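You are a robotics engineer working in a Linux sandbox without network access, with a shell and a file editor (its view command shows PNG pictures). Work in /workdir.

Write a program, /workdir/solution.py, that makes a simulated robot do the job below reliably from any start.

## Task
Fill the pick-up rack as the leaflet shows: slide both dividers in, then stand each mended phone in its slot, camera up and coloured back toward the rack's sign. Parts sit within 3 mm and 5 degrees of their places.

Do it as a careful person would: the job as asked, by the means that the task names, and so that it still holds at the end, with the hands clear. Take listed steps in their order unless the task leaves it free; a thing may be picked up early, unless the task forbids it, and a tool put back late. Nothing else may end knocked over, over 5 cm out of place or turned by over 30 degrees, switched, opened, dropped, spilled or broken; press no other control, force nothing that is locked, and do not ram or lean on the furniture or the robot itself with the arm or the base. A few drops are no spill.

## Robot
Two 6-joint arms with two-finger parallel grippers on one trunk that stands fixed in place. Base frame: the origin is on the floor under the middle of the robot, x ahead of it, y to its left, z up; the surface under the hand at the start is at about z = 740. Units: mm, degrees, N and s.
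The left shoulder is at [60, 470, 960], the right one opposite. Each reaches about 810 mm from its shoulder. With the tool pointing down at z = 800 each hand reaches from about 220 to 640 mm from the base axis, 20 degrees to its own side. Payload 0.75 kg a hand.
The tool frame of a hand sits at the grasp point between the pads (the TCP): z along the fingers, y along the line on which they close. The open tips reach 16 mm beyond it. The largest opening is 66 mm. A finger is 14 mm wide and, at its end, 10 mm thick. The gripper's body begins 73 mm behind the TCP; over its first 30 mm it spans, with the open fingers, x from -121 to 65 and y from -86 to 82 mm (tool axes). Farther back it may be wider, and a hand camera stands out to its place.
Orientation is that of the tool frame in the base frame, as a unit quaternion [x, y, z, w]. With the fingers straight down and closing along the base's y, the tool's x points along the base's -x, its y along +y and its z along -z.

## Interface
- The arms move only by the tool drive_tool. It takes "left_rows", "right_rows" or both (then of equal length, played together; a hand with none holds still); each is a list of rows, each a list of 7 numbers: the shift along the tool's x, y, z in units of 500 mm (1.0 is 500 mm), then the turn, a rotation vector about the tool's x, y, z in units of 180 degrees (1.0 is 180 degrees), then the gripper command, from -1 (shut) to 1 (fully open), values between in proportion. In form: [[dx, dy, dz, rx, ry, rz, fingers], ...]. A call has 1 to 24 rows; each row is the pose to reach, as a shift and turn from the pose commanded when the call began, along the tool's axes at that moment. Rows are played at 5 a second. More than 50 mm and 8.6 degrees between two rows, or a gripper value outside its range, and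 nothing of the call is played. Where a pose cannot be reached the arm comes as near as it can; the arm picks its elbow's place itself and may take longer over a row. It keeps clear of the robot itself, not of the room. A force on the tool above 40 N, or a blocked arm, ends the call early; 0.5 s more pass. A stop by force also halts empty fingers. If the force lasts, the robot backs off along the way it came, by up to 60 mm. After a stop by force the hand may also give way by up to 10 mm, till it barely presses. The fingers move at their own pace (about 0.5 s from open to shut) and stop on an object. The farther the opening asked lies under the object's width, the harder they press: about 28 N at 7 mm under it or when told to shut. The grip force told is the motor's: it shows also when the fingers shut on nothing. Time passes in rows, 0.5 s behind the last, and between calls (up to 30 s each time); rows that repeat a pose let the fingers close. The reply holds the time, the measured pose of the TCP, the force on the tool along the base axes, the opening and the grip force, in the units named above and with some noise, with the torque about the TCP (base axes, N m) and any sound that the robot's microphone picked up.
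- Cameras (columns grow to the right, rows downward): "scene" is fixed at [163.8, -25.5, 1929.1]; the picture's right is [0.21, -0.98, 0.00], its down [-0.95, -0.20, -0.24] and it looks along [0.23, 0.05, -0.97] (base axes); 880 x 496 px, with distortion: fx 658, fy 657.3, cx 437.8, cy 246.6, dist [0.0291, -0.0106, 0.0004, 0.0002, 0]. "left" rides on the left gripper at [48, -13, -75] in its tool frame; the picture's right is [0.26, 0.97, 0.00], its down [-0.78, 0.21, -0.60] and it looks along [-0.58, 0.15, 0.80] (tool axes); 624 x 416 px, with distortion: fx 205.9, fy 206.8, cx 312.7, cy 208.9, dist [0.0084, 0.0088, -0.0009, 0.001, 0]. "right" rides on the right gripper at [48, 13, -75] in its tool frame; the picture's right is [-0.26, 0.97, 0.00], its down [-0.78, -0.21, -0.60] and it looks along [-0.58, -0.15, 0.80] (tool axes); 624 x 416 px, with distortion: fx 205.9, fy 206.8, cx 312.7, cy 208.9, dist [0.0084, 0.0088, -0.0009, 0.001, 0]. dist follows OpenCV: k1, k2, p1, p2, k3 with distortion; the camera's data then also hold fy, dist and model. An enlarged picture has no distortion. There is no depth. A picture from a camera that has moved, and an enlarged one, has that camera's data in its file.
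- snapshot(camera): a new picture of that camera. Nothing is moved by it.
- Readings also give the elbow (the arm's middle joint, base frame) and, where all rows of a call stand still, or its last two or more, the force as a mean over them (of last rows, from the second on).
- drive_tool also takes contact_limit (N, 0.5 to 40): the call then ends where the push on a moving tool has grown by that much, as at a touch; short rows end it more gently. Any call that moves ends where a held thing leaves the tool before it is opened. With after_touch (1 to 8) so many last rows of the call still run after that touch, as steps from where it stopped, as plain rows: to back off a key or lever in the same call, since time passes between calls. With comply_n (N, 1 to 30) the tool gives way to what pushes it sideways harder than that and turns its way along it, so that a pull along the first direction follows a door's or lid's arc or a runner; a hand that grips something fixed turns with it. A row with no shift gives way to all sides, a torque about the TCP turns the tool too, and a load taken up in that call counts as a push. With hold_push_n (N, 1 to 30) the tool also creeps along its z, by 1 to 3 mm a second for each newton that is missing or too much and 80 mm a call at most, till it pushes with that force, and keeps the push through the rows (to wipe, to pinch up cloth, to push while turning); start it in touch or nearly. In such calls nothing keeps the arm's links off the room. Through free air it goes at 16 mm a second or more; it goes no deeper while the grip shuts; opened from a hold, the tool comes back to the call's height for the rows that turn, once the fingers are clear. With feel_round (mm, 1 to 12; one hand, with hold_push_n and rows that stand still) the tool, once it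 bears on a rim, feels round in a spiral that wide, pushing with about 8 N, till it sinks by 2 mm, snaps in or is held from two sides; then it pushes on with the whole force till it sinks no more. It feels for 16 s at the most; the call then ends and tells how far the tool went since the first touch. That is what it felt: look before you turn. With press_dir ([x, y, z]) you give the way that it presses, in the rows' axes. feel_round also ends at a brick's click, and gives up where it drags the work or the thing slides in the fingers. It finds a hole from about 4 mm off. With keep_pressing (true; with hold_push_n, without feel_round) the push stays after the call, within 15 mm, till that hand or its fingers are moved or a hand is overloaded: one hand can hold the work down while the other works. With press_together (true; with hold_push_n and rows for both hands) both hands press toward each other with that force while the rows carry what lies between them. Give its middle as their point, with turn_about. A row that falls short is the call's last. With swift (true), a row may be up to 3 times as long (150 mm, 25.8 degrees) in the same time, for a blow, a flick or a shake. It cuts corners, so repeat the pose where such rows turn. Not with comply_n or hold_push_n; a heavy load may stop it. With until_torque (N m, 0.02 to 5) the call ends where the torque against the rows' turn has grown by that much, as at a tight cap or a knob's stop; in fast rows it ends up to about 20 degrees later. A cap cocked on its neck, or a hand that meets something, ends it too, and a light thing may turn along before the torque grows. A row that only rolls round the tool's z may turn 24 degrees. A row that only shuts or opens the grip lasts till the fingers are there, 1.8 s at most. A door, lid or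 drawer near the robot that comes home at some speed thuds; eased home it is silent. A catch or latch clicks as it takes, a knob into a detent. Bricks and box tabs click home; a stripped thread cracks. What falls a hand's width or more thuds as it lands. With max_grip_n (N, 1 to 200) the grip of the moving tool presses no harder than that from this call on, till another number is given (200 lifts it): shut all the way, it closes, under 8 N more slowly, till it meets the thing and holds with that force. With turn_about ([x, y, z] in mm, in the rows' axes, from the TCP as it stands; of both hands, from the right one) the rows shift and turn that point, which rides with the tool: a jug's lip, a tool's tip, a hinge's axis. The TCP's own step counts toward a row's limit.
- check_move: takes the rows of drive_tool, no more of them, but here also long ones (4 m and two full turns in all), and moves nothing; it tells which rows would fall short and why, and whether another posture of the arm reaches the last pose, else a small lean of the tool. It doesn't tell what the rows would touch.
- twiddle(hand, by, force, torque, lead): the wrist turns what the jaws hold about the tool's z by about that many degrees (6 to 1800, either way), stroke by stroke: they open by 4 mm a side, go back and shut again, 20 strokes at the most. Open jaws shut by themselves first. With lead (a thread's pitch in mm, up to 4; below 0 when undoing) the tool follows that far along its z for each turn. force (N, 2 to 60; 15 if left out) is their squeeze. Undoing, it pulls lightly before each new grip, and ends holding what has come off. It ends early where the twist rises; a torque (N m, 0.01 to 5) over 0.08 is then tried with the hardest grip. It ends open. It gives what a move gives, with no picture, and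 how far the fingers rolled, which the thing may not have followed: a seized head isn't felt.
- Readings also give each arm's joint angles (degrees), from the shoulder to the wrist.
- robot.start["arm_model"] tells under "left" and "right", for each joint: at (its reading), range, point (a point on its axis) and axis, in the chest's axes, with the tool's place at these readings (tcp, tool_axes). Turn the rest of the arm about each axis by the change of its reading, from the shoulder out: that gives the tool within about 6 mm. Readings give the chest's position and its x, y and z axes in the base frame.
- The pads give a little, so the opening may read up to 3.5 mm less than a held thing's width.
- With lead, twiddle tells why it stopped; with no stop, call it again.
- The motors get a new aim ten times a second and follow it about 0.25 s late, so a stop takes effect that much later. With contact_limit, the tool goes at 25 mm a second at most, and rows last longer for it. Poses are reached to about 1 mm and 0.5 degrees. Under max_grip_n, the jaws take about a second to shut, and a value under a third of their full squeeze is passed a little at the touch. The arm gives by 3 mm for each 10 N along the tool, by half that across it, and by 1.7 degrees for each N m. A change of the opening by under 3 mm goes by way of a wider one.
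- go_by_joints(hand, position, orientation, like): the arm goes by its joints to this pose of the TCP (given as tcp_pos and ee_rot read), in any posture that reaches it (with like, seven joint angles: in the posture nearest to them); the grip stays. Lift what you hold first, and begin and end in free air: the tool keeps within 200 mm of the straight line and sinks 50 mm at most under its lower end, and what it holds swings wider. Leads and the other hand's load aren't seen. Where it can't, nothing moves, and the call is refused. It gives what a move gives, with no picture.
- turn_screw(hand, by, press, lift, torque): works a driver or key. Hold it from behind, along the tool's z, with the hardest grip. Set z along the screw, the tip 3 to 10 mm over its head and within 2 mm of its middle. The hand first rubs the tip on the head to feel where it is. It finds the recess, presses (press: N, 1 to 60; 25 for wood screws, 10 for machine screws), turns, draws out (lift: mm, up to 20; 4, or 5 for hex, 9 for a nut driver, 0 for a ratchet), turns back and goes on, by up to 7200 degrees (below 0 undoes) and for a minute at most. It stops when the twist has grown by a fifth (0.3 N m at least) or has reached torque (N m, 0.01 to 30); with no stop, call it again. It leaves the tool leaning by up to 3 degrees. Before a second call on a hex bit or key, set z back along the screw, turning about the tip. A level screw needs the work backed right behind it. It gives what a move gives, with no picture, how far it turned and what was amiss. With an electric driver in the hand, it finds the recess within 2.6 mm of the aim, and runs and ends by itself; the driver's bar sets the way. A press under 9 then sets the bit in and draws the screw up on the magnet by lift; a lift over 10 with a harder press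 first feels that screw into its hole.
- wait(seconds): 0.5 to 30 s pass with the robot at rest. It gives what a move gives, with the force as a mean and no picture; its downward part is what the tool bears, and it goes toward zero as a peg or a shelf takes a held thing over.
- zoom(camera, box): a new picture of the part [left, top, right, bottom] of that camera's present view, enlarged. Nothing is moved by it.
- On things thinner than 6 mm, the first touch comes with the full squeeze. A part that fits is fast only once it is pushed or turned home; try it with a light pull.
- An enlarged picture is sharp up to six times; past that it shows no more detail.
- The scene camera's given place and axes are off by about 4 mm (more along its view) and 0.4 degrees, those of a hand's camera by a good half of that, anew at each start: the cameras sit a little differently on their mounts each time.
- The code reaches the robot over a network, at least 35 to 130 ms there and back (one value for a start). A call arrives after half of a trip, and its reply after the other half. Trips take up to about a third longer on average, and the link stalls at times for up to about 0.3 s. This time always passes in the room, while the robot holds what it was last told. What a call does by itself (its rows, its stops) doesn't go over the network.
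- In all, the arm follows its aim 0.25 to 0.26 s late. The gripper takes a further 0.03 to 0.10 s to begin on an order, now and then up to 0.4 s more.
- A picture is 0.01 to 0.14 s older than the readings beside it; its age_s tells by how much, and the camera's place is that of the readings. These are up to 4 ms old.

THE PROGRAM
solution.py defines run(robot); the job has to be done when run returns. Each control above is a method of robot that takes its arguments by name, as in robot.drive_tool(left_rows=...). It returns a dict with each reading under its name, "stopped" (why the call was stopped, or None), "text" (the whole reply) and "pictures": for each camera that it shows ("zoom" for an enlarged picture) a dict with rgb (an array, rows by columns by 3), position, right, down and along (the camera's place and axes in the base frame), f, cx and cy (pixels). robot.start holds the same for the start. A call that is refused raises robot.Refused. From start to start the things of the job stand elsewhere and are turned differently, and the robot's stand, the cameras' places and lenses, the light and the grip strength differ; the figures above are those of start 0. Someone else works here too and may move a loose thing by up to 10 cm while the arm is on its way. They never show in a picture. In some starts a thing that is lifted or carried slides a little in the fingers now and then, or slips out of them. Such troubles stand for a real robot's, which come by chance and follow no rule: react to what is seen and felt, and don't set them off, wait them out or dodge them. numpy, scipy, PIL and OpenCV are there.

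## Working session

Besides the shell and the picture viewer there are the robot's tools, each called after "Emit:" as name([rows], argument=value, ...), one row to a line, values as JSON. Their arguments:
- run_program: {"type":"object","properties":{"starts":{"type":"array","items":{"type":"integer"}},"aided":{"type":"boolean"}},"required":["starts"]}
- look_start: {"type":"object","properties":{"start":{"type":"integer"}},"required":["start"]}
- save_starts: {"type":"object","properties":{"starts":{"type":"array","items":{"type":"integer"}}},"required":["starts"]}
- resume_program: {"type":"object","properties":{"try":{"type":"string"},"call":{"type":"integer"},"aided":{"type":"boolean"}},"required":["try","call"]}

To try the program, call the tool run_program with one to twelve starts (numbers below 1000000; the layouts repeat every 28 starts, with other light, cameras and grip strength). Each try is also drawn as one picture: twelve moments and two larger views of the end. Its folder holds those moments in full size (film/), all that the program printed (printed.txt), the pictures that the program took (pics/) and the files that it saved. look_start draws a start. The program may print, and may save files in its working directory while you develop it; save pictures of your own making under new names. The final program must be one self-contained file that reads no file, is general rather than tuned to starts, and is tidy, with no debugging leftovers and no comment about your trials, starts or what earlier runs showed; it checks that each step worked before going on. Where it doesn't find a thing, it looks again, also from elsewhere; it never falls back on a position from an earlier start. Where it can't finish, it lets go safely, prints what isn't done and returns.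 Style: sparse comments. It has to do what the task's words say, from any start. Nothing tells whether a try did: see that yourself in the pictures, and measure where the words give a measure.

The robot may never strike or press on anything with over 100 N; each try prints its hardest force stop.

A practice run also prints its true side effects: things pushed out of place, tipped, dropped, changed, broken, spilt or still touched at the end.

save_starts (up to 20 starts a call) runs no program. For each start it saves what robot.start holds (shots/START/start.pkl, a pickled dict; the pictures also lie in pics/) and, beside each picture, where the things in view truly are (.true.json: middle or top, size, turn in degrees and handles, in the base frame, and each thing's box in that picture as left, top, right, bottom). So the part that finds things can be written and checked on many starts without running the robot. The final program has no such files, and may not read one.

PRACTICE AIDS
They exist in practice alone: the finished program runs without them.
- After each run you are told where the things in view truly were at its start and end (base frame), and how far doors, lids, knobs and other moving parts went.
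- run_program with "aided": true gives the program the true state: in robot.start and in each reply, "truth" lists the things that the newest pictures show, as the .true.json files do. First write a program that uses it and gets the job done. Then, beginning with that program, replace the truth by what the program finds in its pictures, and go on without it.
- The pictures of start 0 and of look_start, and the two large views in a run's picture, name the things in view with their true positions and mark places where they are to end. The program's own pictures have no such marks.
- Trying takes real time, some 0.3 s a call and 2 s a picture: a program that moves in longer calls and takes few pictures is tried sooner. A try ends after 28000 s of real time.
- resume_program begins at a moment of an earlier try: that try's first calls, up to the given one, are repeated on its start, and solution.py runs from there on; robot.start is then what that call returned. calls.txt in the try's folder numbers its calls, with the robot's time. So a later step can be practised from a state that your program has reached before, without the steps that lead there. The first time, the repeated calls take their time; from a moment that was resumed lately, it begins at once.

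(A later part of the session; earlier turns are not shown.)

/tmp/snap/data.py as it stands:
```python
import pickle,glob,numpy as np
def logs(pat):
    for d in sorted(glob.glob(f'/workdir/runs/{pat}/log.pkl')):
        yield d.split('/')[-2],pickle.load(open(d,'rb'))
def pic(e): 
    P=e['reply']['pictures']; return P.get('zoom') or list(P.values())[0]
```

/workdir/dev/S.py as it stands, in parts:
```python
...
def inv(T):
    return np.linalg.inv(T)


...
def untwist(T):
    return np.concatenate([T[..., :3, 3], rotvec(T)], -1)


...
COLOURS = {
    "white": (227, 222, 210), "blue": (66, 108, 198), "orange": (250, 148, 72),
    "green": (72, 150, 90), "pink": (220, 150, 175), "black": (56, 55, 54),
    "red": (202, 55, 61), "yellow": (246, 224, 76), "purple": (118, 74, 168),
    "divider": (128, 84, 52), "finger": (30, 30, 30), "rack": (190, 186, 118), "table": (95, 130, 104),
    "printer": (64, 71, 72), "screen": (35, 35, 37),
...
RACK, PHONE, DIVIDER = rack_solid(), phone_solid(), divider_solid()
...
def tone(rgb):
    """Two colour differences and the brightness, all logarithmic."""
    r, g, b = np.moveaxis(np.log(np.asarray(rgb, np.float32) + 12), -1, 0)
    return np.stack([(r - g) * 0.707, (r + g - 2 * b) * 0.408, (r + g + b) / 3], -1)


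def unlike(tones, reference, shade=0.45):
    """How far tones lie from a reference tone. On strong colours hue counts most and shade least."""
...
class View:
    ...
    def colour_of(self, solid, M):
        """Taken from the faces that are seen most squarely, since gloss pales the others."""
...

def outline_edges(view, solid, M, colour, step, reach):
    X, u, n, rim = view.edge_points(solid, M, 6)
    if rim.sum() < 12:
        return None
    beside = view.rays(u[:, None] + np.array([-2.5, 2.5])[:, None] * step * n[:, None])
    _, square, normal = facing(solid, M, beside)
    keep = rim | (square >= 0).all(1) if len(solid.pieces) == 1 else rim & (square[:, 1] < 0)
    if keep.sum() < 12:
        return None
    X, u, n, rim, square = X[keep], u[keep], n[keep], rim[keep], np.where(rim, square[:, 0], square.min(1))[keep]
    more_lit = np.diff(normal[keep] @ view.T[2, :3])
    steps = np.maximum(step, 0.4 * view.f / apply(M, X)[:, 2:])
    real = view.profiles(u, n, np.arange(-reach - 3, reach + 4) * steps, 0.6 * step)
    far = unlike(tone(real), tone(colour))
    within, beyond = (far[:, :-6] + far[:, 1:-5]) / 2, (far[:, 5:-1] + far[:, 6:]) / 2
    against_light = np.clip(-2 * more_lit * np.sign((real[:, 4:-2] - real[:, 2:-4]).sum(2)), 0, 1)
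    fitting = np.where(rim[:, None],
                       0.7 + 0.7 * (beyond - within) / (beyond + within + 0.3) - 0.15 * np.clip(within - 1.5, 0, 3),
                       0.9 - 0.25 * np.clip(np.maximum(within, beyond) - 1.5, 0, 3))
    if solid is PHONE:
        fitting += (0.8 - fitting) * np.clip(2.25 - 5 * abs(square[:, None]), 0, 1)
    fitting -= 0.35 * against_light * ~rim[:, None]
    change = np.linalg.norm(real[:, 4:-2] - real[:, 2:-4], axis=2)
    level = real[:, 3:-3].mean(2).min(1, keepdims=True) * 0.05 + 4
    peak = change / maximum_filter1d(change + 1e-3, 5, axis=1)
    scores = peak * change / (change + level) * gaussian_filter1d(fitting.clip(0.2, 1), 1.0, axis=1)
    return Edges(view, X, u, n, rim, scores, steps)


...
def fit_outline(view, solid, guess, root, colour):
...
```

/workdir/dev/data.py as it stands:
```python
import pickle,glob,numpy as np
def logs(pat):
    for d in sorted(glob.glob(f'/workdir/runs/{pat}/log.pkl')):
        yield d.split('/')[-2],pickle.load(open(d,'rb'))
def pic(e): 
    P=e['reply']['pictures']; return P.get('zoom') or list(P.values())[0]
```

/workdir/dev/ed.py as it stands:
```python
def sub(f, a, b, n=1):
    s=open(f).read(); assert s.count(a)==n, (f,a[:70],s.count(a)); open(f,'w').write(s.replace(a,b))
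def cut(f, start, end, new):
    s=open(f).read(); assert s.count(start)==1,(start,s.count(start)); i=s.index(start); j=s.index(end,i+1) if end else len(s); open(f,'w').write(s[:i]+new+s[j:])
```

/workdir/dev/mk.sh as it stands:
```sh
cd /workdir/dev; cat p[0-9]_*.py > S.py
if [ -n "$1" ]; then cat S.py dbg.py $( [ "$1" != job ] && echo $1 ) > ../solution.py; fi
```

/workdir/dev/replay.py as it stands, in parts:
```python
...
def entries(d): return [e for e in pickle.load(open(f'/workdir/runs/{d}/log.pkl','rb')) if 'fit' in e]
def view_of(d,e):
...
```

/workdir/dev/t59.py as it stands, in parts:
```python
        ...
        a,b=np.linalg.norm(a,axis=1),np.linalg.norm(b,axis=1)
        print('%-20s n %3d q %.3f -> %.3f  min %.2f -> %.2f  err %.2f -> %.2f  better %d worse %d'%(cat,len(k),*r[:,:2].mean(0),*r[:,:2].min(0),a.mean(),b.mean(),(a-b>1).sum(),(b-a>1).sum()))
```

View /workdir/pics/m.png

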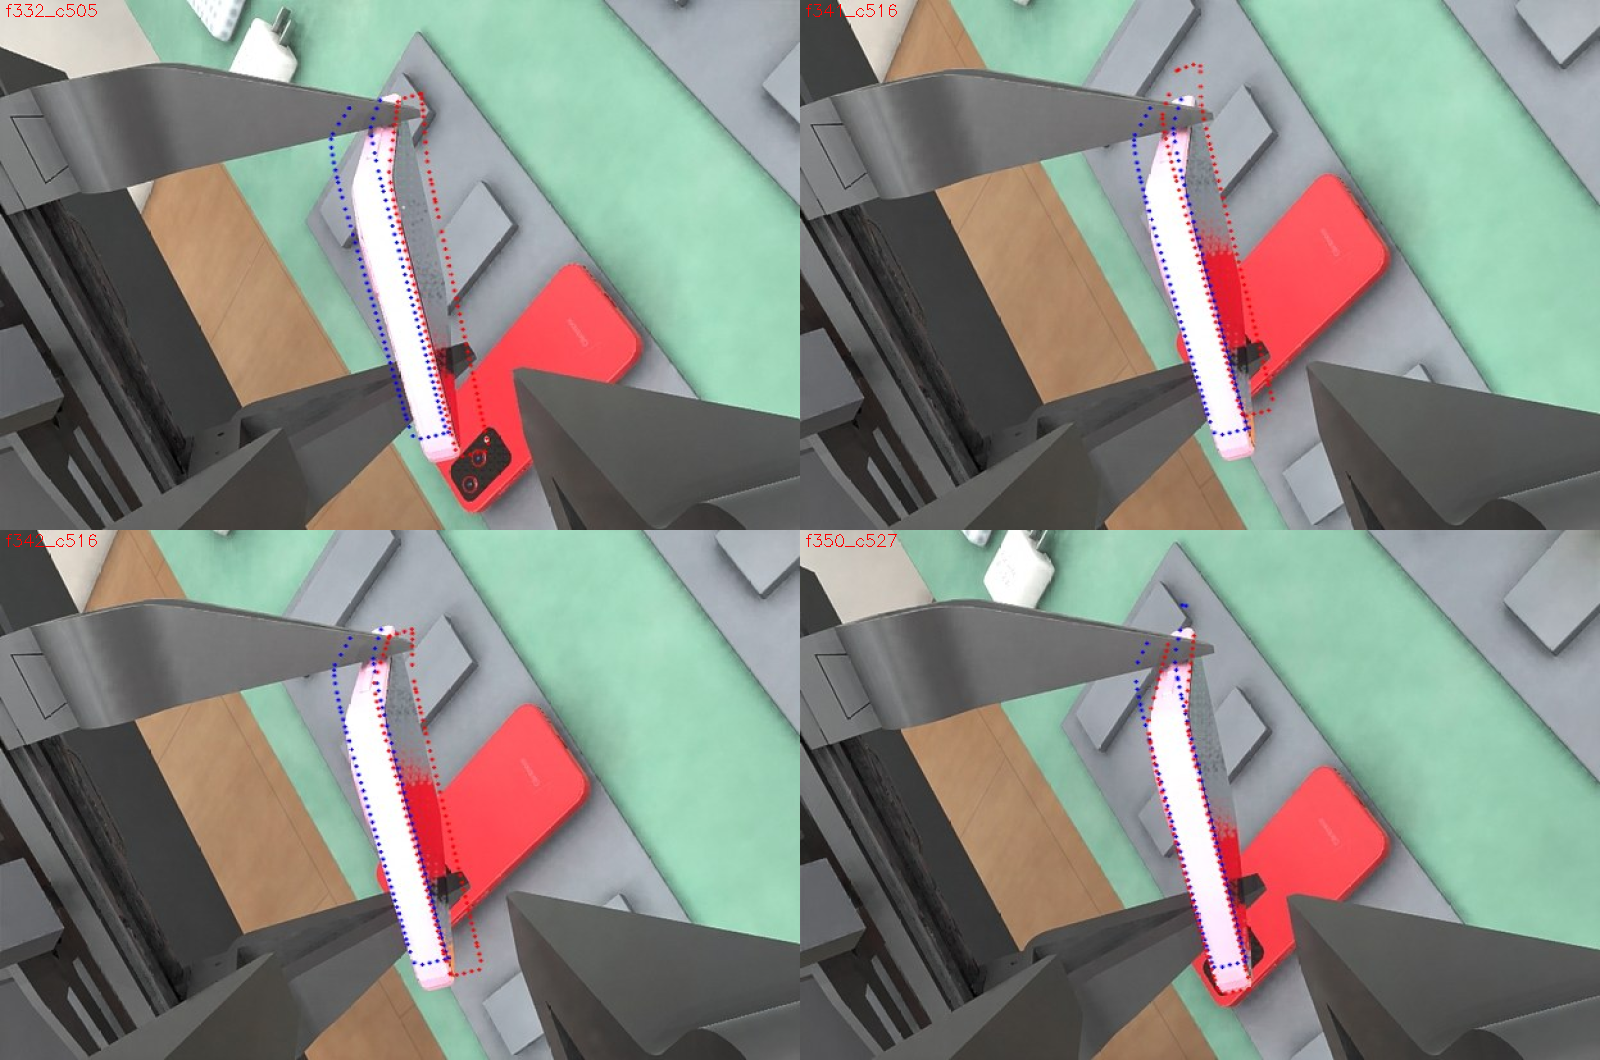

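```bash
cd /workdir/dev; sed -n 220,341p p4_vision.py; cat p2_things.py; cat replay.py
```

```text
    up = normal[first, 2]
    return kind.ravel(), np.where(up > 0.85, 1, np.where(up > 0.2, 0.88, np.where(outer[first], 0.66, 0.48)))


RACK_KIND, RACK_SHADE = face_shades(RACK)


def rack_edges(view, M, step, reach, learn):
    """The rack's edges lie close together, so whole rendered profiles are matched."""
    X, u, n, _ = view.edge_points(RACK, M, 7)
    half, none = 4, len(RACK_SHADE)
    rays = view.rays(u[:, None] + np.arange(-3 * half - 1, 3 * half + 2)[:, None] / 3 * step * n[:, None])
    depth, face = hit(RACK, M, rays)
    keep = ~view.hidden(rays[:, ::13] * np.minimum(depth[:, ::13, None], 2000)).any(1)
    if keep.sum() < 20:
        return None
    X, u, n, face = X[keep], u[keep], n[keep], face[keep]
    kind = np.where(face < 0, none, RACK_KIND[face])
    real = view.profiles(u, n, np.arange(-half - reach, half + reach + 1) * step, 0.55 * step)
    middle, coarse = real[:, reach:reach + 2 * half + 1], kind[:, 1::3]
    colours = np.r_[RACK_SHADE, 0][:, None] ** [1, 1, 1.6] * np.percentile(middle[coarse < none], 80, axis=0)
    for k in range(none * learn):
        pure = (kind[:, :-2:3] == k) & (coarse == k) & (kind[:, 2::3] == k)
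        if pure.sum() > 15:
            colours[k] = np.median(middle[pure], 0)
    light = (middle.sum(2) * (coarse < none)).sum(1) / (colours[coarse].sum((1, 2)) + 1)
    model = colours[kind] * (light.clip(0.3, 1.3)[:, None, None] if learn else 1)
    behind = np.where(coarse[:, :1] == none, real[:, 0], real[:, -1])
    model = np.where((kind == none)[..., None], behind[:, None], model)
    model = np.diff(gaussian_filter1d(model, 2.4, axis=1, mode="nearest")[:, 1::3], axis=1)
    model *= np.hanning(2 * half + 4)[2:-2, None] ** 0.5
    windows = np.lib.stride_tricks.sliding_window_view(np.diff(real, axis=1), 2 * half, axis=1)
    size = np.sqrt((model ** 2).sum((1, 2)))[:, None]
    scores = np.einsum("nsck,nkc->ns", windows, model) / (size + 3)
    scores /= np.sqrt((windows ** 2).sum((2, 3)) + (0.6 * size) ** 2 + 16)
    keep = size[:, 0] > 7
    if keep.sum() < 20:
        return None
    return Edges(view, X[keep], u[keep], n[keep], np.zeros(keep.sum()), scores[keep], step)


Fit = namedtuple("Fit", "M quality information points", defaults=[0.0, np.zeros((6, 6)), 0])


def spread(*parts):
    """Root of the sum of spreads, each given as (frame within the solid's frame, six deviations or a root)."""
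    total = np.zeros((6, 6))
    for T, deviations in parts:
        R = T[:3, :3]
        A = np.block([[R, np.radians(np.cross(T[:3, 3], R.T).T)], [np.zeros((3, 3)), R]])
        A = A @ (np.diag(deviations) if np.ndim(deviations) == 1 else deviations)
        total += A @ A.T
    return np.linalg.cholesky(total)


def fit_outline(view, solid, guess, root, colour):
    X, _, n, _ = view.edge_points(solid, guess, 12)
    span = 2.8 * np.sqrt(((view.slopes(guess, X, n) @ root) ** 2).sum(1).max(initial=0))
    first = np.clip(span / 25, 1.5, 3)
    M = guess
    for step, reach in (first, int(np.clip(span / first, 6, 35))), (1.5, 7), (1, 5), (1, 3):
        edges = outline_edges(view, solid, M, colour, step, reach)
        if edges is None:
            return Fit(guess)
        if M is guess:
            M = edges.settle(edges.search(M, root), guess, root, 1.5)
        else:
            M = edges.settle(M, guess, root, reach / 2)
        colour = view.colour_of(solid, M) if solid is PHONE else colour
    return edges.result(M)


def turn_onto_rack(view, M, widest, rolls):
    """Turns the camera so that the rack's edges meet those in the picture best."""
    _, u, n, _ = view.edge_points(RACK, M, 9)
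    if len(u) < 20:
        return M
    face = hit(RACK, M, view.rays(u[:, None] + np.array([-4, 4])[:, None] * n[:, None]))[1]
    contrast = np.diff(np.where(face < 0, 0.3, RACK_SHADE[RACK_KIND[face]]))[:, 0]
    grey = np.log(cv2.GaussianBlur(view.image[..., 0], (0, 0), 2.5) + 20)
    slope = np.dstack([cv2.Sobel(grey, cv2.CV_32F, 1, 0), cv2.Sobel(grey, cv2.CV_32F, 0, 1)]) / 8
    slope /= np.linalg.norm(slope, axis=2, keepdims=True) + 0.015
    rays = view.rays(u)
    axis = unit(rays.mean(0))
    across = unit(np.cross([0, 1, 0], axis))
    axes = np.array([across, np.cross(axis, across)])
    steps = np.arange(-widest, widest, max(np.degrees(3 / view.f), widest / 30))
    grid = np.stack(np.meshgrid(steps, steps), -1).reshape(-1, 2)
    best = -np.inf, np.eye(3)
    for roll in np.arange(-int(rolls / 1.5), int(rolls / 1.5) + 1) * 1.5:
        P = rays @ rot(axis * roll).T
        moves = np.array([view.pixels(P @ rot(a).T) - view.pixels(P @ rot(-a).T) for a in axes]) / 2
        U = view.pixels(P).astype(np.float32) + np.tensordot(grid, moves, 1).astype(np.float32)
        score = (np.einsum("gnk,nk->gn", view.sample(U, slope), n.astype(np.float32)) * view.inside(U, 0)) @ contrast
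        if score.max() > best[0]:
            best = score.max(), rot(grid[score.argmax()] @ axes) @ rot(axis * roll)
    return pose(best[1]) @ M


def onto_silhouette(view, M, guess, root):
    """Within the rack a fit can be off by the width of a chamfer; against the table it cannot."""
    for step, reach in (1.5, 7), (1, 5):
        edges = outline_edges(view, RACK, M, COLOURS["rack"], step, reach)
        if edges is not None:
            start = edges.search(M, np.diag([0.5, 2, 0.5, 0.05, 0.05, 0.4])) if step > 1 else M
            M = edges.settle(start, guess, root, 2)
    return M


def fit_rack(view, guess, root):
    widest = min(np.degrees(2.5 * np.linalg.norm(root[:3]) / np.linalg.norm(guess[:3, 3])), 9)
    M = guess
    if widest > 2.5 or view.camera == "scene":
        M = turn_onto_rack(view, guess, widest, max(widest, 2 * np.linalg.norm(root[5])))
    for step, reach in (2.5, 6), (1.6, 5), (1, 5), (1, 3):
        if reach == 3:
            M = onto_silhouette(view, M, guess, root)
        edges = rack_edges(view, M, step, reach, step < 2)
        if edges is None:
            return Fit(guess)
        M = edges.settle(M, guess, root, reach * 0.6)
    return edges.result(M)


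# ---------------------------------------------------------------- the things

TABLE = 740.0
LEAFLET = (("white", "blue", "orange"), ("green", "pink", "black"), ("red", "yellow", "purple"))
COLOURS = {
    "white": (227, 222, 210), "blue": (66, 108, 198), "orange": (250, 148, 72),
    "green": (72, 150, 90), "pink": (220, 150, 175), "black": (56, 55, 54),
    "red": (202, 55, 61), "yellow": (246, 224, 76), "purple": (118, 74, 168),
    "divider": (128, 84, 52), "finger": (30, 30, 30), "rack": (190, 186, 118), "table": (95, 130, 104),
    "printer": (64, 71, 72), "screen": (35, 35, 37),
}
# A phone's lenses stand out toward the sign, so its body belongs a little behind the middle of its slot.
SLOT_X, SLOT_Y, GROOVE_X = (-83.4, 0.0, 83.4), (40.3, 0.3, -39.7), 41.7
STEPS, SLOT_FLOORS, GROOVE_FLOOR = (93.0, 82.2, 64.3, 46.3), (44.0, 26.0, 8.0), 8.0


def levelled(T):
    """The pose on the table that is nearest to this pose of the rack."""
    return pose(rz(heading(T)), [*apply(T, [0, 0, 50])[:2], TABLE])


def rack_solid():
    """Origin on the table under its middle; y points from the sign to the back."""
    foot, wide = 3.5, 58.3
    end = [(-wide, foot), (-wide, 50.1), (40.1, 97), (wide, 97), (wide, foot)]
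    pieces = [prism(end, -129, -122.7), prism(end, 122.7, 129), box(-128, 128, -57, 57, foot, 8),
              box(-128, 128, -wide + 0.01, -54.9, foot, STEPS[3] - 2.7),
              box(-128, 128, 54.9, wide - 0.01, foot, STEPS[0] - 2.7)]
    for a, b in (-122.7, -44), (-39.4, 39.4), (44, 122.7):
        for (c, d), top in zip(((46.1, wide), (6.1, 33.9), (-33.9, -6.1), (-wide, -46.1)), STEPS):
            pieces.append(np.vstack([box(a, b, c, d, foot, top - 2.7),
                                     box(a + 1.25, b - 1.25, c + 2.25, d - 2.25, top - 1, top)]))
    return Solid(pieces)


def phone_solid(wide=29.4, long=62.5, thick=3.5, radius=8.8):
    """Origin in its middle; y points to the camera end, z out of the coloured back."""
    arc = np.radians(np.linspace(0, 90, 5))
    return Solid([np.array([(sx * (wide + radius * (np.cos(a) - 1)), sy * (long + radius * (np.sin(a) - 1)), z)
                            for a in arc for sx in (-1, 1) for sy in (-1, 1) for z in (-thick, thick)])])


def divider_solid(low=56.6, knee=24.0, long=52.5, high=104.0):
    """Origin in the middle of its foot; y points to the high end."""
    outline = [(-long, 0), (-long, low), (knee, high), (long - 6, high), (long, high - 6), (long, 0)]
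    return Solid([prism(outline, -1.5, 1.5)])


def fingers_solid(opening, grow=0.0, tip=(-1.5, 8.45, 0, 2, 16.2), root=(-22.3, 20.9, 5.45, 27.9, -45)):
    levels = [tip[:4] + (tip[4] + grow,), root, root[:4] + (-70,)]
    return Solid([np.array([(x, side * (opening / 2 + y), z) for x0, x1, y0, y1, z in levels
                            for x in (x0 - grow, x1 + grow) for y in (y0 - grow, y1 + grow)]) for side in (-1, 1)])


RACK, PHONE, DIVIDER = rack_solid(), phone_solid(), divider_solid()
WALL, WALL_PLACE = Solid([box(-122, 122, -6.1, 6.1, -11, 0)]), shift(0, 52.2, STEPS[0])
from dv import *
import json,glob,pickle
_pics={}
def entries(d): return [e for e in pickle.load(open(f'/workdir/runs/{d}/log.pkl','rb')) if 'fit' in e]
def view_of(d,e):
    if d not in _pics:
        calls=[int(l.split()[0]) for l in open(f'/workdir/runs/{d}/calls.txt') if l.split()[-1]=='zoom']
        files=sorted(glob.glob(f"/workdir/runs/{d}/pics/*_zoom.json"),key=lambda f:int(f.split('/')[-1].split('_')[0]))
        _pics[d]=[(c,f[:-5],json.load(open(f))) for c,f in zip(calls[-len(files):],files)]
    _,f,j=[p for p in _pics[d] if p[0]<=e['call'] and abs(p[2]['f']-e['f'])+abs(p[2]['cx']-e['c'][0])<.3][-1]; j=dict(j)
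    j['rgb']=cv2.imread(f+'.png')[:,:,::-1]
    v=View(j,e['gain']); v.T=e['T']; v.q=e['q']; v.camera=e['camera']
    v.blockers=[(RACK if isinstance(s,str) else Solid(s),M) for s,M in e['blockers']]
    return v
def solid_of(e): return {'R':RACK,'P':PHONE,'D':DIVIDER}[e['kind']] if isinstance(e['kind'],str) else Solid(e['kind'])
def refit(v,e): return fit_rack(v,*e['args']) if solid_of(e) is RACK else fit_outline(v,solid_of(e),*e['args'])
if __name__=='__main__':
    import sys
    d=sys.argv[1]; ims=[]
    for e in entries(d):
        if str(e['n']) in sys.argv[2:]:
            v=view_of(d,e); f=refit(v,e); s=solid_of(e)
            print(e['n'],'old %.2f new %.2f'%(e['fit'][1],f.quality),'col %.1f'%unlike(tone(v.colour_of(s,f.M)),tone(e['args'][-1])) if s is not RACK else '',untwist(inv(e['args'][0])@f.M),'sd',np.sqrt(np.diag(inv(f.information+1e-4*np.eye(6)))))
            im=draw(v,[(s,e['args'][0],(255,0,0)),(s,f.M,(0,0,255))],1); cv2.putText(im,str(e['n']),(5,20),0,.7,(0,0,255),2); ims.append(im)
    mont(ims,'/workdir/pics/m.png',3,600)
```

```bash
cd /workdir/dev; for f in t110 t111 t113 t120; do echo "## $f"; cat $f.py | head -40; done; ls ../runs | tr '\n' ' '; ls ../runs/032_start24 | head; ls ../runs/032_start24/pics | head -5; df -h /workdir | tail -1
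```

```text
## t110
from replay import *
d='028_start24'
for e in entries(d):
    if e['n'] in (1,15,45,74,193,194,195,196,277,278,52,55,6):
        v=view_of(d,e); 
        if solid_of(e) is PHONE:
            c=v.colour_of(PHONE,e['fit'][0]); print(e['n'],e['camera'],'gain',np.round(e['gain'],2)*100,c,c/e['gain'],tone(c)*100,[ (k,round(float(unlike(tone(c),tone(COLOURS[k]))),1)) for k in ('pink','white','purple','orange')])
        else: print(e['n'],e['gain']*100)
print(tone(COLOURS['pink'])*100)
## t111
from dv import *
import json,glob,sys
for d in sys.argv[1:]:
    L=[l.split() for l in open(f'/workdir/runs/{d}/calls.txt')]
    calls=[l for l in L if l[-1]=='zoom']
    files=sorted(glob.glob(f"/workdir/runs/{d}/pics/*_zoom.json"),key=lambda f:int(f.split('/')[-1].split('_')[0]))
    out=[]
    for c,f in zip(calls[-len(files):],files):
        j=json.load(open(f))
        if j['position'][2]>1500 and j['f']<1500:
            j['rgb']=cv2.imread(f[:-5]+'.png')[:,:,::-1]
            top=TopView(View(j)); g=top.seen&(top.tones[...,0]<-0.08)&(abs(top.tones[...,1])<0.35)
            if g.sum()>8000: out.append('%s/%s:%s'%(c[0],c[1],','.join('%d'%v for v in np.median(top.image[g],0))))
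    print(d,len(files),len(calls),' '.join(out[::max(1,len(out)//14)]))
## t113
from fake import *
import os
have=sorted(map(int,os.listdir('/workdir/shots')))
for L in range(26):
    T={}
    for n in have:
        if n%28==L:
            for t in truth(n):
                if 'centre' in t: T.setdefault((t['name'],round(t['centre'][0]/20),round(t['centre'][1]/20)) if t['name']=='rack divider' else t['name'],t)
    r=T['pick-up rack']; c=np.array(r['centre'][:2]); s=T.get('divider stand')
    off=[(k[:3],*map(int,t['centre']),int(t['yaw']),int(min(np.hypot(t['centre'][0]-60,abs(t['centre'][1])-470),999))) for k,t in T.items() if isinstance(k,str) and 'mended' in k and (t['centre'][2]<753 or np.hypot(t['centre'][0]-60,abs(t['centre'][1])-470)>680)]
    j,_=make(L); f=[(int(p[:,0].min()),int(p[:,1].min()),int(p[:,1].max())) for p in j.bench.fixtures if len(p)==6]
    print(L,'rack',c,r['yaw'],int(np.linalg.norm(c-[60,-470])),'stand',s and (s['centre'][:2],s['yaw'],int(np.hypot(s['centre'][0]-60,s['centre'][1]+470))),'edge',j.bench.edge,'leaf',f,'\n     ',off)
## t120
from dv import *
import pickle
phones=sum(LEAFLET,()); rows=[]
for d,c,col,w in pickle.load(open('overview_colours.pkl','rb')):
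    f={k:float(unlike(tone(col),tone(np.minimum(COLOURS[k],w)))) for k in phones}; o=min((k for k in f if k!=c),key=f.get)
    rows.append((round(f[o]-f[c],2),d,c,col.round(),round(w),round(f[c],1),o))
for r in sorted(rows,key=lambda r:r[0])[:12]: print(*r)
print(sorted(rows,key=lambda r:-r[5])[:4])
021_start28 021_start29 021_start30 021_start32 021_start33 021_start34 021_start36 021_start37 021_start38 021_start39 021_start40 021_start41 026_start124 026_start140 026_start171 026_start28 026_start30 026_start32 026_start33 026_start34 026_start37 026_start38 026_start39 026_start58 027_start56 027_start57 027_start59 027_start60 027_start62 027_start63 027_start64 027_start65 027_start67 027_start68 027_start69 027_start86 028_start14 028_start15 028_start16 028_start17 028_start18 028_start19 028_start20 028_start21 028_start22 028_start23 028_start24 028_start25 030_start20 031_start9 032_start20 032_start23 032_start24 032_start44 032_start97 calls.txt
dbg.txt
f001_c008.jpg
f002_c008.jpg
f003_c009.jpg
f004_c010.jpg
f005_c011.jpg
f006_c012.jpg
f007_c013.jpg
f008_c014.jpg
000_left.json
000_left.png
000_right.json
000_right.png
000_scene.json
/dev/vda        252G  7.9G   74G  10% /
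```

```bash
cd /workdir/dev; cat dv.py | head -30; cat > t121.py <<'E'
from replay import *
import dv, sys, re, inspect, S
src=inspect.getsource(S.outline_edges)
new=src.replace("far = unlike(tone(real), tone(colour))","far = np.min([unlike(tone(real), tone(np.minimum(np.multiply(colour, e), view.white))) for e in ((1, 1.7) if solid is PHONE and reach_first else (1,))], 0)")
g=S.__dict__
old=g['outline_edges']
exec(new.replace('def outline_edges','def oe2').replace('reach_first','tuple(colour) in COLOURS.values()'),g)
n=0;rows=[]
for d in sys.argv[1:]:
    for e in entries(d):
        if e['kind']=='P' and e['camera']!='scene' and tuple(e['args'][-1]) in (COLOURS['pink'],COLOURS['yellow'],COLOURS['orange'],COLOURS['white']):
            if e['fit'][1]>0.6 and e['n']%6: continue
            try: v=view_of(d,e)
            except Exception: continue
            g['outline_edges']=old; a=S.fit_outline(v,S.PHONE,*e['args'])
            g['outline_edges']=g['oe2']; b=S.fit_outline(v,S.PHONE,*e['args'])
            rows.append((a.quality,b.quality))
            if abs(a.quality-b.quality)>0.08: print(d,e['n'],[k for k in COLOURS if COLOURS[k]==tuple(e['args'][-1])][0],'%.2f -> %.2f'%(a.quality,b.quality),untwist(inv(a.M)@b.M))
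r=np.array(rows); print(len(r),r.mean(0),(r[:,1]>r[:,0]+.08).sum(),(r[:,1]<r[:,0]-.08).sum())
E
sh mk.sh; (OMP_NUM_THREADS=1 timeout 550 python3 t121.py 032_start24 028_start24 028_start14 028_start15 028_start16 028_start17 028_start18 028_start19 027_start56 027_start57 027_start59 > /tmp/a1.txt 2>&1 &  OMP_NUM_THREADS=1 timeout 550 python3 t121.py 032_start20 032_start23 032_start44 032_start97 028_start21 028_start22 028_start25 027_start60 027_start62 027_start63 027_start64 > /tmp/a2.txt 2>&1; wait); cat /tmp/a1.txt /tmp/a2.txt
```

```text
from S import *
from data import *
from mont import mont
import time
def wrap(a): return (a + 180) % 360 - 180
np.set_printoptions(suppress=True,linewidth=200,precision=2)
def nominal(h):
    return twist(np.array([48,-12.8,-75,-31.14,-23.99,72.42]) if h=='left' else np.array([48,12.8,-75,-25.67,-33.42,100.78]))
def handview(e,h,w=66):
    v=View(pic(e)); v.read=v.told@inv(nominal(h))
    v.blockers=[(fingers_solid(w,3),inv(nominal(h)))]
    return v
def draw(view,items,k=1.5,im=None):
    if im is None: im=cv2.resize(view.image[:,:,::-1].astype(np.uint8),None,fx=k,fy=k,interpolation=cv2.INTER_CUBIC)
    for solid,M,col in items:
        X,u,n,_=view.edge_points(solid,M,4)
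        for p in u: cv2.circle(im,tuple(((p+.5)*k*8-4).astype(int).tolist()),7,col,-1,cv2.LINE_AA,3)
    return im
def truth_rack(tr):
    t=[t for t in tr if t['name']=='pick-up rack'][0]; return pose(rz(t['yaw']),[*t['centre'][:2],740])
def truth_phone(tr,c):
    t=[t for t in tr if t['name']==c+' mended phone'][0]; return pose(rz(t['yaw']),t['centre']),t['tilt']
032_start24 191 orange 0.54 -> 0.78 [ 0.03  0.14 -3.16 -2.45  0.05  0.02]
032_start24 192 orange 0.51 -> 0.78 [-0.02 -0.08  3.32  2.42 -0.25  0.02]
032_start24 332 pink 0.38 -> 0.86 [-1.37  0.09  5.65  1.06  0.46 -1.76]
032_start24 333 pink 0.44 -> 0.85 [-4.84  8.63  5.18  1.1  -0.97 -1.67]
032_start24 341 pink 0.40 -> 0.84 [ 7.31  1.13  4.54  1.97 -0.47 -2.32]
032_start24 342 pink 0.42 -> 0.54 [14.28  1.71  5.16  1.4  -0.1  -1.4 ]
032_start24 381 pink 0.57 -> 0.79 [-0.24  0.12 -3.3  -2.56 -0.09  0.02]
032_start24 429 pink 0.55 -> 0.79 [ 0.01  0.13 -3.26 -2.57 -0.14  0.06]
032_start24 488 pink 0.56 -> 0.77 [-0.05  0.16 -3.32 -2.43  0.01  0.03]
032_start24 555 pink 0.55 -> 0.73 [-0.22  0.13 -3.32 -2.53 -0.02  0.04]
028_start24 378 pink 0.08 -> 0.23 [ -9.08  -5.18   9.71  -0.52 -14.96   4.22]
028_start24 384 pink 0.51 -> 0.70 [-2.97  1.74 -5.73  4.63 -1.91 -3.  ]
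028_start24 403 pink 0.47 -> 0.59 [-0.15 -0.06  0.6   1.41 -6.57 -1.99]
028_start24 546 pink 0.63 -> 0.80 [-2.61 -1.02  2.78 -1.32 -0.47  0.85]
028_start24 702 pink 0.64 -> 0.86 [-6.5   1.46 -2.89  1.08 -2.6  -0.97]
028_start24 779 pink 0.23 -> 0.37 [  0.05   0.24   1.62   0.67 -11.14  -0.37]
028_start24 980 yellow 0.46 -> 0.36 [-0.23  0.01 -4.04 -3.   -0.08  0.07]
028_start24 1146 pink 0.45 -> 0.57 [ 2.47  4.9   4.38  4.46  0.45 -2.65]
028_start24 1166 pink 0.17 -> 0.05 [-0.23 -4.07  8.05  6.89  3.86 -2.54]
028_start24 1259 pink 0.18 -> 0.31 [-5.94 -5.26  4.51  6.04 -1.    4.06]
028_start24 1261 pink 0.04 -> 0.17 [-5.94 -6.19 27.29  0.42  7.14 -0.33]
028_start24 1337 pink 0.25 -> 0.87 [18.09  1.35 -1.82 -0.31  9.43  5.65]
028_start24 1338 pink 0.47 -> 0.57 [-2.71 -3.66  3.22 -3.75  8.27  8.03]
028_start24 1339 pink 0.26 -> 0.12 [  1.61  -6.33  -2.1  -23.18   1.9  -10.01]
028_start24 1353 pink 0.10 -> 0.22 [ -4.43  -2.5    8.92   6.15 -10.27   2.85]
028_start24 1356 pink 0.49 -> 0.81 [-1.69 -3.85 -0.19  7.24 -2.33 -2.03]
028_start24 1375 pink 0.05 -> 0.25 [ -9.32  -5.66  13.36  10.33 -17.03   0.14]
028_start24 1391 pink 0.36 -> 0.47 [  4.15  -3.    -4.21   6.93 -10.43  -8.91]
028_start24 1407 pink 0.58 -> 0.83 [ -6.03 -22.1   -4.59  10.33  -2.49  -6.47]
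028_start24 1410 pink 0.59 -> 0.90 [  4.69  -3.54 -10.32  -2.81   4.76  -1.26]
028_start24 1474 pink 0.20 -> 0.78 [-7.46  2.49  3.05 16.92  3.54 11.01]
028_start24 1478 pink 0.10 -> 0.34 [-12.9   -3.73  -0.29   7.32   1.22   4.55]
028_start24 1497 pink 0.43 -> 0.24 [ 3.99  3.52  1.56  1.38 -3.1  -3.62]
028_start24 1499 pink 0.01 -> 0.11 [-11.32  -1.76  -4.38  -1.51   2.38  -1.3 ]
028_start24 1515 pink 0.59 -> 0.47 [ 0.28  2.7  -1.67  2.88 -3.49 -5.79]
028_start24 1544 pink 0.08 -> 0.22 [ -5.16  -5.61  11.14   5.32 -17.25   2.56]
028_start24 1614 pink 0.61 -> 0.52 [-3.92 -0.27 -0.1   0.08 -2.51  0.13]
028_start24 1628 pink 0.09 -> 0.26 [-6.82 -4.4   1.5  12.77 -9.44 -2.44]
028_start24 1644 pink 0.61 -> 0.72 [-3.83 -0.5  -1.5  -0.09 -3.96  0.18]
028_start24 1645 pink 0.18 -> 0.28 [-17.27  -3.44  27.43  -6.79   3.93   8.01]
028_start24 1692 pink 0.19 -> 0.44 [-21.79  -2.    29.05 -12.23  16.88   9.23]
028_start24 1742 pink 0.12 -> 0.23 [ -3.66  -3.74   1.88   3.4  -10.65   3.64]
028_start24 1782 pink 0.12 -> 0.47 [-1.    6.39  5.62 -0.4  10.85 14.  ]
028_start14 31 white 0.45 -> 0.94 [-30.93   2.33   0.48  -8.64   3.32  -0.04]
028_start14 32 white 0.43 -> 0.94 [-30.53   0.13   2.57  -1.7    3.54  -0.2 ]
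028_start14 33 white 0.44 -> 0.94 [-31.07   2.48  -0.58  -9.84   0.21  -0.44]
028_start14 318 pink 0.62 -> 0.71 [-0.01  0.11 -3.35 -2.68 -0.11  0.03]
028_start14 450 orange 0.49 -> 0.71 [ 1.91  0.04 -3.12 -2.58  0.26  0.1 ]
028_start15 537 yellow 0.51 -> 0.24 [ 0.24 -0.14  4.78  3.35  0.19 -0.04]
028_start16 402 pink 0.59 -> 0.87 [ 0.19  0.09 -3.34 -2.62 -0.03  0.04]
028_start16 527 pink 0.56 -> 0.82 [ 0.29  0.09 -3.27 -2.72  0.02  0.02]
028_start16 528 pink 0.81 -> 0.32 [ 0.32 -0.14 -2.75 -2.04 -0.29  0.01]
028_start17 449 pink 0.40 -> 0.83 [0.32 0.03 3.02 3.3  0.02 0.08]
028_start17 488 yellow 0.54 -> 0.67 [-1.02  0.01  1.43  1.03  0.52  0.02]
028_start17 534 pink 0.93 -> 0.48 [-0.14 -0.26  3.52  2.29 -0.43 -0.  ]
028_start18 294 orange 0.56 -> 0.89 [-0.42 -0.03  3.65  2.52  0.07  0.02]
028_start19 559 yellow 0.53 -> 0.83 [ 1.49  0.11 -3.81 -2.72 -0.19  0.01]
028_start19 614 yellow 0.54 -> 0.82 [ 1.49  0.08 -3.64 -3.02 -0.29 -0.03]
027_start56 438 pink 0.54 -> 0.66 [ 0.26  0.05 -3.51 -2.91 -0.32 -0.  ]
027_start56 609 pink 0.36 -> 0.71 [ 1.   -0.08 -4.74 -5.31  0.02  0.06]
027_start56 657 pink 0.48 -> 0.71 [ 2.71  0.01 -4.7  -4.14 -0.15  0.05]
027_start56 658 pink 0.47 -> 0.72 [-1.7   0.03  3.63  3.03  0.36 -0.01]
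625 [0.54 0.56] 53 9
032_start20 222 orange 0.65 -> 0.46 [-1.09 -0.13  2.05  1.5  -0.13 -0.01]
032_start20 282 pink 0.66 -> 0.75 [-4.74 -2.97 -0.47 -0.41  0.08 -2.58]
032_start20 419 pink 0.55 -> 0.72 [-0.39  0.16 -3.65 -2.46  0.02  0.02]
032_start20 537 pink 0.59 -> 0.70 [ 0.14  0.15 -3.56 -2.52 -0.04  0.03]
032_start23 438 pink 0.94 -> 0.85 [ 4.75 -0.01  0.02  0.03  0.03 -0.01]
032_start23 611 pink 0.52 -> 0.43 [ 9.45  0.02  0.01  0.03  0.06 -0.02]
032_start44 258 pink 0.63 -> 0.75 [-0.14  0.12 -3.14 -2.41  0.05 -0.04]
032_start44 277 orange 0.60 -> 0.38 [-0.44  0.16  2.69  1.59 -0.08  0.07]
032_start44 432 pink 0.61 -> 0.88 [ 0.08  0.13 -3.23 -2.66  0.12 -0.02]
032_start44 465 pink 0.60 -> 0.76 [ 0.21  0.11 -3.22 -2.67 -0.09  0.  ]
032_start44 526 yellow 0.48 -> 0.82 [-0.    0.09 -3.17 -3.08  0.14 -0.  ]
032_start44 580 yellow 0.51 -> 0.80 [-0.46  0.11 -3.32 -2.9   0.3   0.02]
032_start97 535 pink 0.34 -> 0.91 [ 0.16  0.01  3.2   2.3  -0.2   0.01]
028_start21 336 pink 0.60 -> 0.86 [ 0.13  0.12 -3.24 -2.78  0.06 -0.05]
028_start22 407 pink 0.57 -> 0.78 [-5.48 -4.67 -1.9   1.38  0.14 -3.89]
028_start22 589 yellow 0.57 -> 0.44 [ 5.67 -0.25  6.81  4.93 -0.07 -0.06]
028_start25 374 white 0.38 -> 0.76 [-2.13  0.11 -3.19 -2.47  0.37 -0.  ]
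028_start25 426 white 0.00 -> 0.48 [ 1.03  0.   -0.34 -0.27  0.01 -0.02]
027_start63 450 yellow 0.44 -> 0.86 [-0.39 -3.02 -6.94  0.13 -0.6   0.13]
027_start63 451 yellow 0.43 -> 0.82 [-3.81 -1.78 -5.85 -1.12 -1.08 -4.03]
027_start63 490 yellow 0.51 -> 0.82 [ 0.3   0.07 -3.25 -2.85 -0.06 -0.02]
027_start63 551 yellow 0.56 -> 0.84 [ 0.28  0.07 -3.48 -2.88  0.08 -0.05]
462 [0.63 0.64] 17 5
```

```bash
cd /workdir/dev; mkdir -p old/v12; cp p*_*.py old/v12/; cat > e17.py <<'E'
from ed import *
f='p4_vision.py'
sub(f,"def outline_edges(view, solid, M, colour, step, reach):","def outline_edges(view, solid, M, colours, step, reach):")
sub(f,"    far = unlike(tone(real), tone(colour))\n","    far = np.min([unlike(tone(real), tone(colour)) for colour in colours], 0)\n")
sub(f,"""    M = guess
    for step, reach in (first,""","""    M, colours = guess, [colour]
    if solid is PHONE and view.camera != "scene" and max(colour) > 210:
        # From close by, a light phone may be washed out.
        colours.append(np.minimum(np.multiply(colour, 1.7), view.white))
    for step, reach in (first,""")
sub(f,"edges = outline_edges(view, solid, M, colour, step, reach)","edges = outline_edges(view, solid, M, colours, step, reach)")
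sub(f,"        colour = view.colour_of(solid, M) if solid is PHONE else colour\n","        colours = [view.colour_of(solid, M)] if solid is PHONE else colours\n")
sub(f,'outline_edges(view, RACK, M, COLOURS["rack"], step, reach)','outline_edges(view, RACK, M, [COLOURS["rack"]], step, reach)')
E
python3 e17.py; grep -n "outline_edges" p*_*.py; sh mk.sh job; python3 replay.py 032_start24 332 333 341 350 334 335 328; awk 'length>120' S.py
```

```text
p4_vision.py:186:def outline_edges(view, solid, M, colours, step, reach):
p4_vision.py:284:        edges = outline_edges(view, solid, M, colours, step, reach)
p4_vision.py:325:        edges = outline_edges(view, RACK, M, [COLOURS["rack"]], step, reach)
328 old 0.90 new 0.90 col 1.1 [ 0.02 -0.52 -0.08 -0.33 -0.06  0.15] sd [0.16 0.18 0.39 0.26 0.79 0.15]
332 old 0.38 new 0.86 col 3.3 [ 5.99 -2.32 -1.86  0.76  0.17 -2.13] sd [3.01 3.16 1.62 1.21 0.4  2.36]
333 old 0.44 new 0.85 col 3.3 [ 6.09 -3.32 -1.79  0.79  0.17 -2.61] sd [2.42 2.81 1.27 0.93 0.37 1.84]
334 old 0.72 new 0.72  [ 0.08  0.22  2.04  0.21 -0.09 -0.01] sd [0.18 0.12 0.58 0.09 0.11 0.03]
335 old 0.90 new 0.90 col 0.5 [-0.14 -0.27 -0.34  1.5  -1.04  0.35] sd [1.72 1.57 8.46 1.6  1.63 0.34]
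341 old 0.40 new 0.84 col 3.3 [ 5.96 -1.9  -0.29  0.83  0.36 -2.18] sd [3.62 3.54 2.05 1.53 0.44 2.9 ]
350 old 0.86 new 0.86 col 3.0 [ 6.54 -2.54 -0.55  1.04 -0.11 -2.15] sd [3.77 3.58 1.77 1.31 0.41 3.04]
```

Emit:
run_program(starts=[26,27,2800,2801,2802,2803,2804,2805,2806,2807,2808,2809])

```text
start 26: the program ran to its end; ended at 1008 s after 655 calls; force stops 0; side effects: none; picture: runs/033_start26/film.png
truly, at the start (base frame, mm): pick-up rack middle [573.0, -308.0, 788.0], turned -104.0 degrees; rack divider middle [362.0, -97.0, 796.0], turned -98.0 degrees; rack divider middle [356.0, -136.0, 796.0], turned -98.0 degrees; white mended phone middle [360.0, 160.0, 755.0], turned -89.0 degrees; blue mended phone middle [579.0, 156.0, 755.0], turned 85.0 degrees; orange mended phone middle [394.0, -334.0, 744.0], turned -162.0 degrees; green mended phone middle [573.0, -24.0, 755.0], turned -94.0 degrees; pink mended phone middle [394.0, 275.0, 754.0], turned 5.0 degrees; black mended phone middle [659.0, 291.0, 747.0], turned 81.0 degrees; red mended phone middle [358.0, 70.0, 755.0], turned 90.0 degrees; yellow mended phone middle [576.0, 66.0, 755.0], turned -94.0 degrees; purple mended phone middle [570.0, -114.0, 755.0], turned -90.0 degrees; short phone mat middle [359.0, 115.0, 745.0], turned -91.0 degrees; divider stand middle [359.0, -118.0, 752.0], turned -98.0 degrees; charger middle [328.0, 384.0, 750.0], turned -94.0 degrees; long phone mat middle [576.0, 66.0, 745.0], turned -92.0 degrees
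truly, at the end (base frame, mm): pick-up rack middle [575.0, -308.0, 788.0], turned -104.0 degrees; rack divider middle [585.0, -267.0, 800.0], turned -104.0 degrees; rack divider middle [565.0, -348.0, 800.0], turned -104.0 degrees; white mended phone middle [632.0, -238.0, 846.0], turned -104.0 degrees; blue mended phone middle [615.0, -319.0, 846.0], turned -104.0 degrees; orange mended phone middle [592.0, -398.0, 846.0], turned -104.0 degrees; green mended phone middle [594.0, -228.0, 828.0], turned -104.0 degrees; pink mended phone middle [574.0, -307.0, 828.0], turned -104.0 degrees; black mended phone middle [555.0, -388.0, 828.0], turned -104.0 degrees; red mended phone middle [556.0, -216.0, 810.0], turned -104.0 degrees; yellow mended phone middle [536.0, -299.0, 810.0], turned -104.0 degrees; purple mended phone middle [515.0, -380.0, 810.0], turned -104.0 degrees; mailer right front ear middle [317.0, 655.0, 741.0], turned to -0.0 degrees (shut 90.0, open 0.0); mailer front wall middle [316.0, 775.0, 741.0], turned to 0.0 degrees (shut 90.0, open 0.0); mailer right outer wall middle [405.0, 644.0, 741.0], turned to -0.0 degrees (shut 90.0, open 0.0); mailer middle [405.0, 775.0, 741.0], turned -90.0 degrees
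truly, parts that move: mailer right front ear turns from 90 (shut) to 0 (open) degrees: -0 at the start, -0 to -0 on the way, -0 at the end; mailer front wall turns from 90 (shut) to 0 (open) degrees: 0 at the start, 0 to 0 on the way, 0 at the end; mailer right outer wall turns from 90 (shut) to 0 (open) degrees: -0 at the start, -0 to -0 on the way, -0 at the end; mailer right inner wall turns from 90 (shut) to 0 (open) degrees: 0 at the start, 0 to 0 on the way, 0 at the end
Trying again: the fingers did not get the green phone.
The rack is filled.
calls 655 real 2113 sim 1007.9

start 27: the program ran to its end; ended at 1162 s after 773 calls; force stops 0; side effects: none; picture: runs/033_start27/film.png
truly, at the start (base frame, mm): pick-up rack middle [565.0, -411.0, 788.0], turned -160.0 degrees; rack divider middle [341.0, -305.0, 796.0], turned -95.0 degrees; rack divider middle [338.0, -345.0, 796.0], turned -95.0 degrees; white mended phone middle [336.0, 113.0, 755.0], turned 74.0 degrees; blue mended phone middle [542.0, 63.0, 755.0], turned 85.0 degrees; orange mended phone middle [339.0, -121.0, 755.0], turned -93.0 degrees; green mended phone middle [535.0, -117.0, 755.0], turned -94.0 degrees; pink mended phone middle [330.0, 212.0, 746.0], turned -97.0 degrees; black mended phone middle [582.0, 153.0, 755.0], turned 86.0 degrees; red mended phone middle [344.0, -31.0, 755.0], turned 87.0 degrees; yellow mended phone middle [538.0, -27.0, 755.0], turned -94.0 degrees; purple mended phone middle [529.0, -238.0, 753.0], turned 111.0 degrees; short phone mat middle [347.0, 14.0, 745.0], turned -94.0 degrees; divider stand middle [339.0, -327.0, 752.0], turned -95.0 degrees; long phone mat middle [538.0, -27.0, 745.0], turned -92.0 degrees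; charger middle [328.0, 284.0, 750.0], turned -94.0 degrees
truly, at the end (base frame, mm): pick-up rack middle [565.0, -411.0, 788.0], turned -160.0 degrees; rack divider middle [525.0, -425.0, 800.0], turned -160.0 degrees; rack divider middle [605.0, -397.0, 800.0], turned -160.0 degrees; white mended phone middle [658.0, -423.0, 846.0], turned -161.0 degrees; blue mended phone middle [577.0, -450.0, 846.0], turned -161.0 degrees; orange mended phone middle [498.0, -477.0, 846.0], turned -161.0 degrees; green mended phone middle [643.0, -382.0, 828.0], turned -160.0 degrees; pink mended phone middle [564.0, -413.0, 828.0], turned -160.0 degrees; black mended phone middle [486.0, -440.0, 828.0], turned -160.0 degrees; red mended phone middle [631.0, -344.0, 810.0], turned -160.0 degrees; yellow mended phone middle [551.0, -373.0, 810.0], turned -160.0 degrees; purple mended phone middle [474.0, -402.0, 810.0], turned -160.0 degrees; mailer front wall middle [316.0, 675.0, 741.0], turned to 0.0 degrees (shut 90.0, open 0.0); mailer middle [405.0, 675.0, 741.0], turned -90.0 degrees; mailer right front ear middle [317.0, 555.0, 741.0], turned to -0.0 degrees (shut 90.0, open 0.0); mailer left outer wall middle [405.0, 806.0, 741.0], turned to -0.0 degrees (shut 90.0, open 0.0)
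truly, parts that move: mailer front wall turns from 90 (shut) to 0 (open) degrees: 0 at the start, 0 to 0 on the way, 0 at the end; mailer right front ear turns from 90 (shut) to 0 (open) degrees: -0 at the start, -0 to -0 on the way, -0 at the end; mailer left outer wall turns from 90 (shut) to 0 (open) degrees: -0 at the start, -0 to -0 on the way, -0 at the end; mailer right inner wall turns from 90 (shut) to 0 (open) degrees: 0 at the start, 0 to 0 on the way, 0 at the end; mailer right wall top turns from 90 (shut) to 0 (open) degrees: 0 at the start, 0 to 0 on the way, 0 at the end; mailer right outer wall turns from 90 (shut) to 0 (open) degrees: -0 at the start, -0 to -0 on the way, -0 at the end; mailer left front ear turns from 90 (shut) to 0 (open) degrees: -0 at the start, -0 to -0 on the way, -0 at the end; mailer right back ear turns from 90 (shut) to 0 (open) degrees: 0 at the start, 0 to 0 on the way, 0 at the end
The rack is filled.
calls 773 real 2222 sim 1161.8

start 2800: the program ran to its end; ended at 1109 s after 700 calls; force stops 0; side effects: none; picture: runs/033_start2800/film.png
truly, at the start (base frame, mm): pick-up rack middle [576.0, -218.0, 788.0], turned 83.0 degrees; rack divider middle [350.0, -47.0, 796.0], turned -76.0 degrees; rack divider middle [360.0, -85.0, 796.0], turned -76.0 degrees; white mended phone middle [344.0, 251.0, 755.0], turned -89.0 degrees; blue mended phone middle [592.0, 277.0, 755.0], turned 87.0 degrees; orange mended phone middle [341.0, 71.0, 755.0], turned -90.0 degrees; green mended phone middle [591.0, 97.0, 755.0], turned -92.0 degrees; pink mended phone middle [295.0, 369.0, 754.0], turned 180.0 degrees; black mended phone middle [679.0, 368.0, 751.0], turned -83.0 degrees; red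 mended phone middle [342.0, 161.0, 755.0], turned 90.0 degrees; yellow mended phone middle [592.0, 187.0, 755.0], turned -92.0 degrees; purple mended phone middle [591.0, 7.0, 755.0], turned -88.0 degrees; short phone mat middle [343.0, 206.0, 745.0], turned -91.0 degrees; divider stand middle [355.0, -68.0, 752.0], turned -76.0 degrees; long phone mat middle [592.0, 187.0, 745.0], turned -90.0 degrees; boxed cable middle [425.0, 485.0, 748.0], turned -87.0 degrees
truly, at the end (base frame, mm): pick-up rack middle [536.0, -236.0, 788.0], turned 89.0 degrees; rack divider middle [536.0, -195.0, 800.0], turned 89.0 degrees; rack divider middle [534.0, -279.0, 800.0], turned 89.0 degrees; white mended phone middle [493.0, -317.0, 846.0], turned 89.0 degrees; blue mended phone middle [496.0, -236.0, 846.0], turned 89.0 degrees; orange mended phone middle [497.0, -152.0, 846.0], turned 88.0 degrees; green mended phone middle [535.0, -320.0, 828.0], turned 89.0 degrees; pink mended phone middle [534.0, -235.0, 828.0], turned 89.0 degrees; black mended phone middle [538.0, -151.0, 828.0], turned 89.0 degrees; red mended phone middle [573.0, -319.0, 810.0], turned 89.0 degrees; yellow mended phone middle [575.0, -237.0, 810.0], turned 89.0 degrees; purple mended phone middle [580.0, -154.0, 810.0], turned 89.0 degrees; mailer right front ear middle [317.0, 755.0, 741.0], turned to -0.0 degrees (shut 90.0, open 0.0); mailer right wall top middle [405.0, 708.0, 741.0], turned to 0.0 degrees (shut 90.0, open 0.0); mailer right inner wall middle [405.0, 673.0, 741.0], turned to 0.0 degrees (shut 90.0, open 0.0); mailer right outer wall middle [405.0, 744.0, 741.0], turned to -0.0 degrees (shut 90.0, open 0.0)
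truly, parts that move: mailer right front ear turns from 90 (shut) to 0 (open) degrees: -0 at the start, -0 to -0 on the way, -0 at the end; mailer right wall top turns from 90 (shut) to 0 (open) degrees: 0 at the start, 0 to 0 on the way, 0 at the end; mailer right inner wall turns from 90 (shut) to 0 (open) degrees: 0 at the start, 0 to 0 on the way, 0 at the end; mailer right outer wall turns from 90 (shut) to 0 (open) degrees: -0 at the start, -0 to -0 on the way, -0 at the end
Trying again: the fingers do not get round the pink phone.
Trying again: the fingers do not get round the pink phone.
Trying again: no steady view of the pink phone.
The rack is filled.
calls 700 real 2174 sim 1108.9

start 2801: the program ran to its end; ended at 981 s after 621 calls; force stops 0; side effects: none; picture: runs/033_start2801/film.png
truly, at the start (base frame, mm): pick-up rack middle [518.0, -257.0, 788.0], turned -64.0 degrees; rack divider middle [318.0, -81.0, 796.0], turned -59.0 degrees; rack divider middle [338.0, -115.0, 796.0], turned -59.0 degrees; white mended phone middle [362.0, 214.0, 755.0], turned -89.0 degrees; blue mended phone middle [608.0, 239.0, 755.0], turned 82.0 degrees; orange mended phone middle [359.0, 34.0, 755.0], turned -90.0 degrees; green mended phone middle [594.0, 60.0, 755.0], turned -97.0 degrees; pink mended phone middle [364.0, 304.0, 755.0], turned -89.0 degrees; black mended phone middle [615.0, 329.0, 755.0], turned 82.0 degrees; red mended phone middle [360.0, 124.0, 755.0], turned 90.0 degrees; yellow mended phone middle [601.0, 150.0, 755.0], turned -97.0 degrees; purple mended phone middle [586.0, -30.0, 755.0], turned -93.0 degrees; short phone mat middle [361.0, 169.0, 745.0], turned -91.0 degrees; divider stand middle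 [329.0, -99.0, 752.0], turned -59.0 degrees; long phone mat middle [601.0, 150.0, 745.0], turned -95.0 degrees; charger middle [328.0, 434.0, 750.0], turned -94.0 degrees
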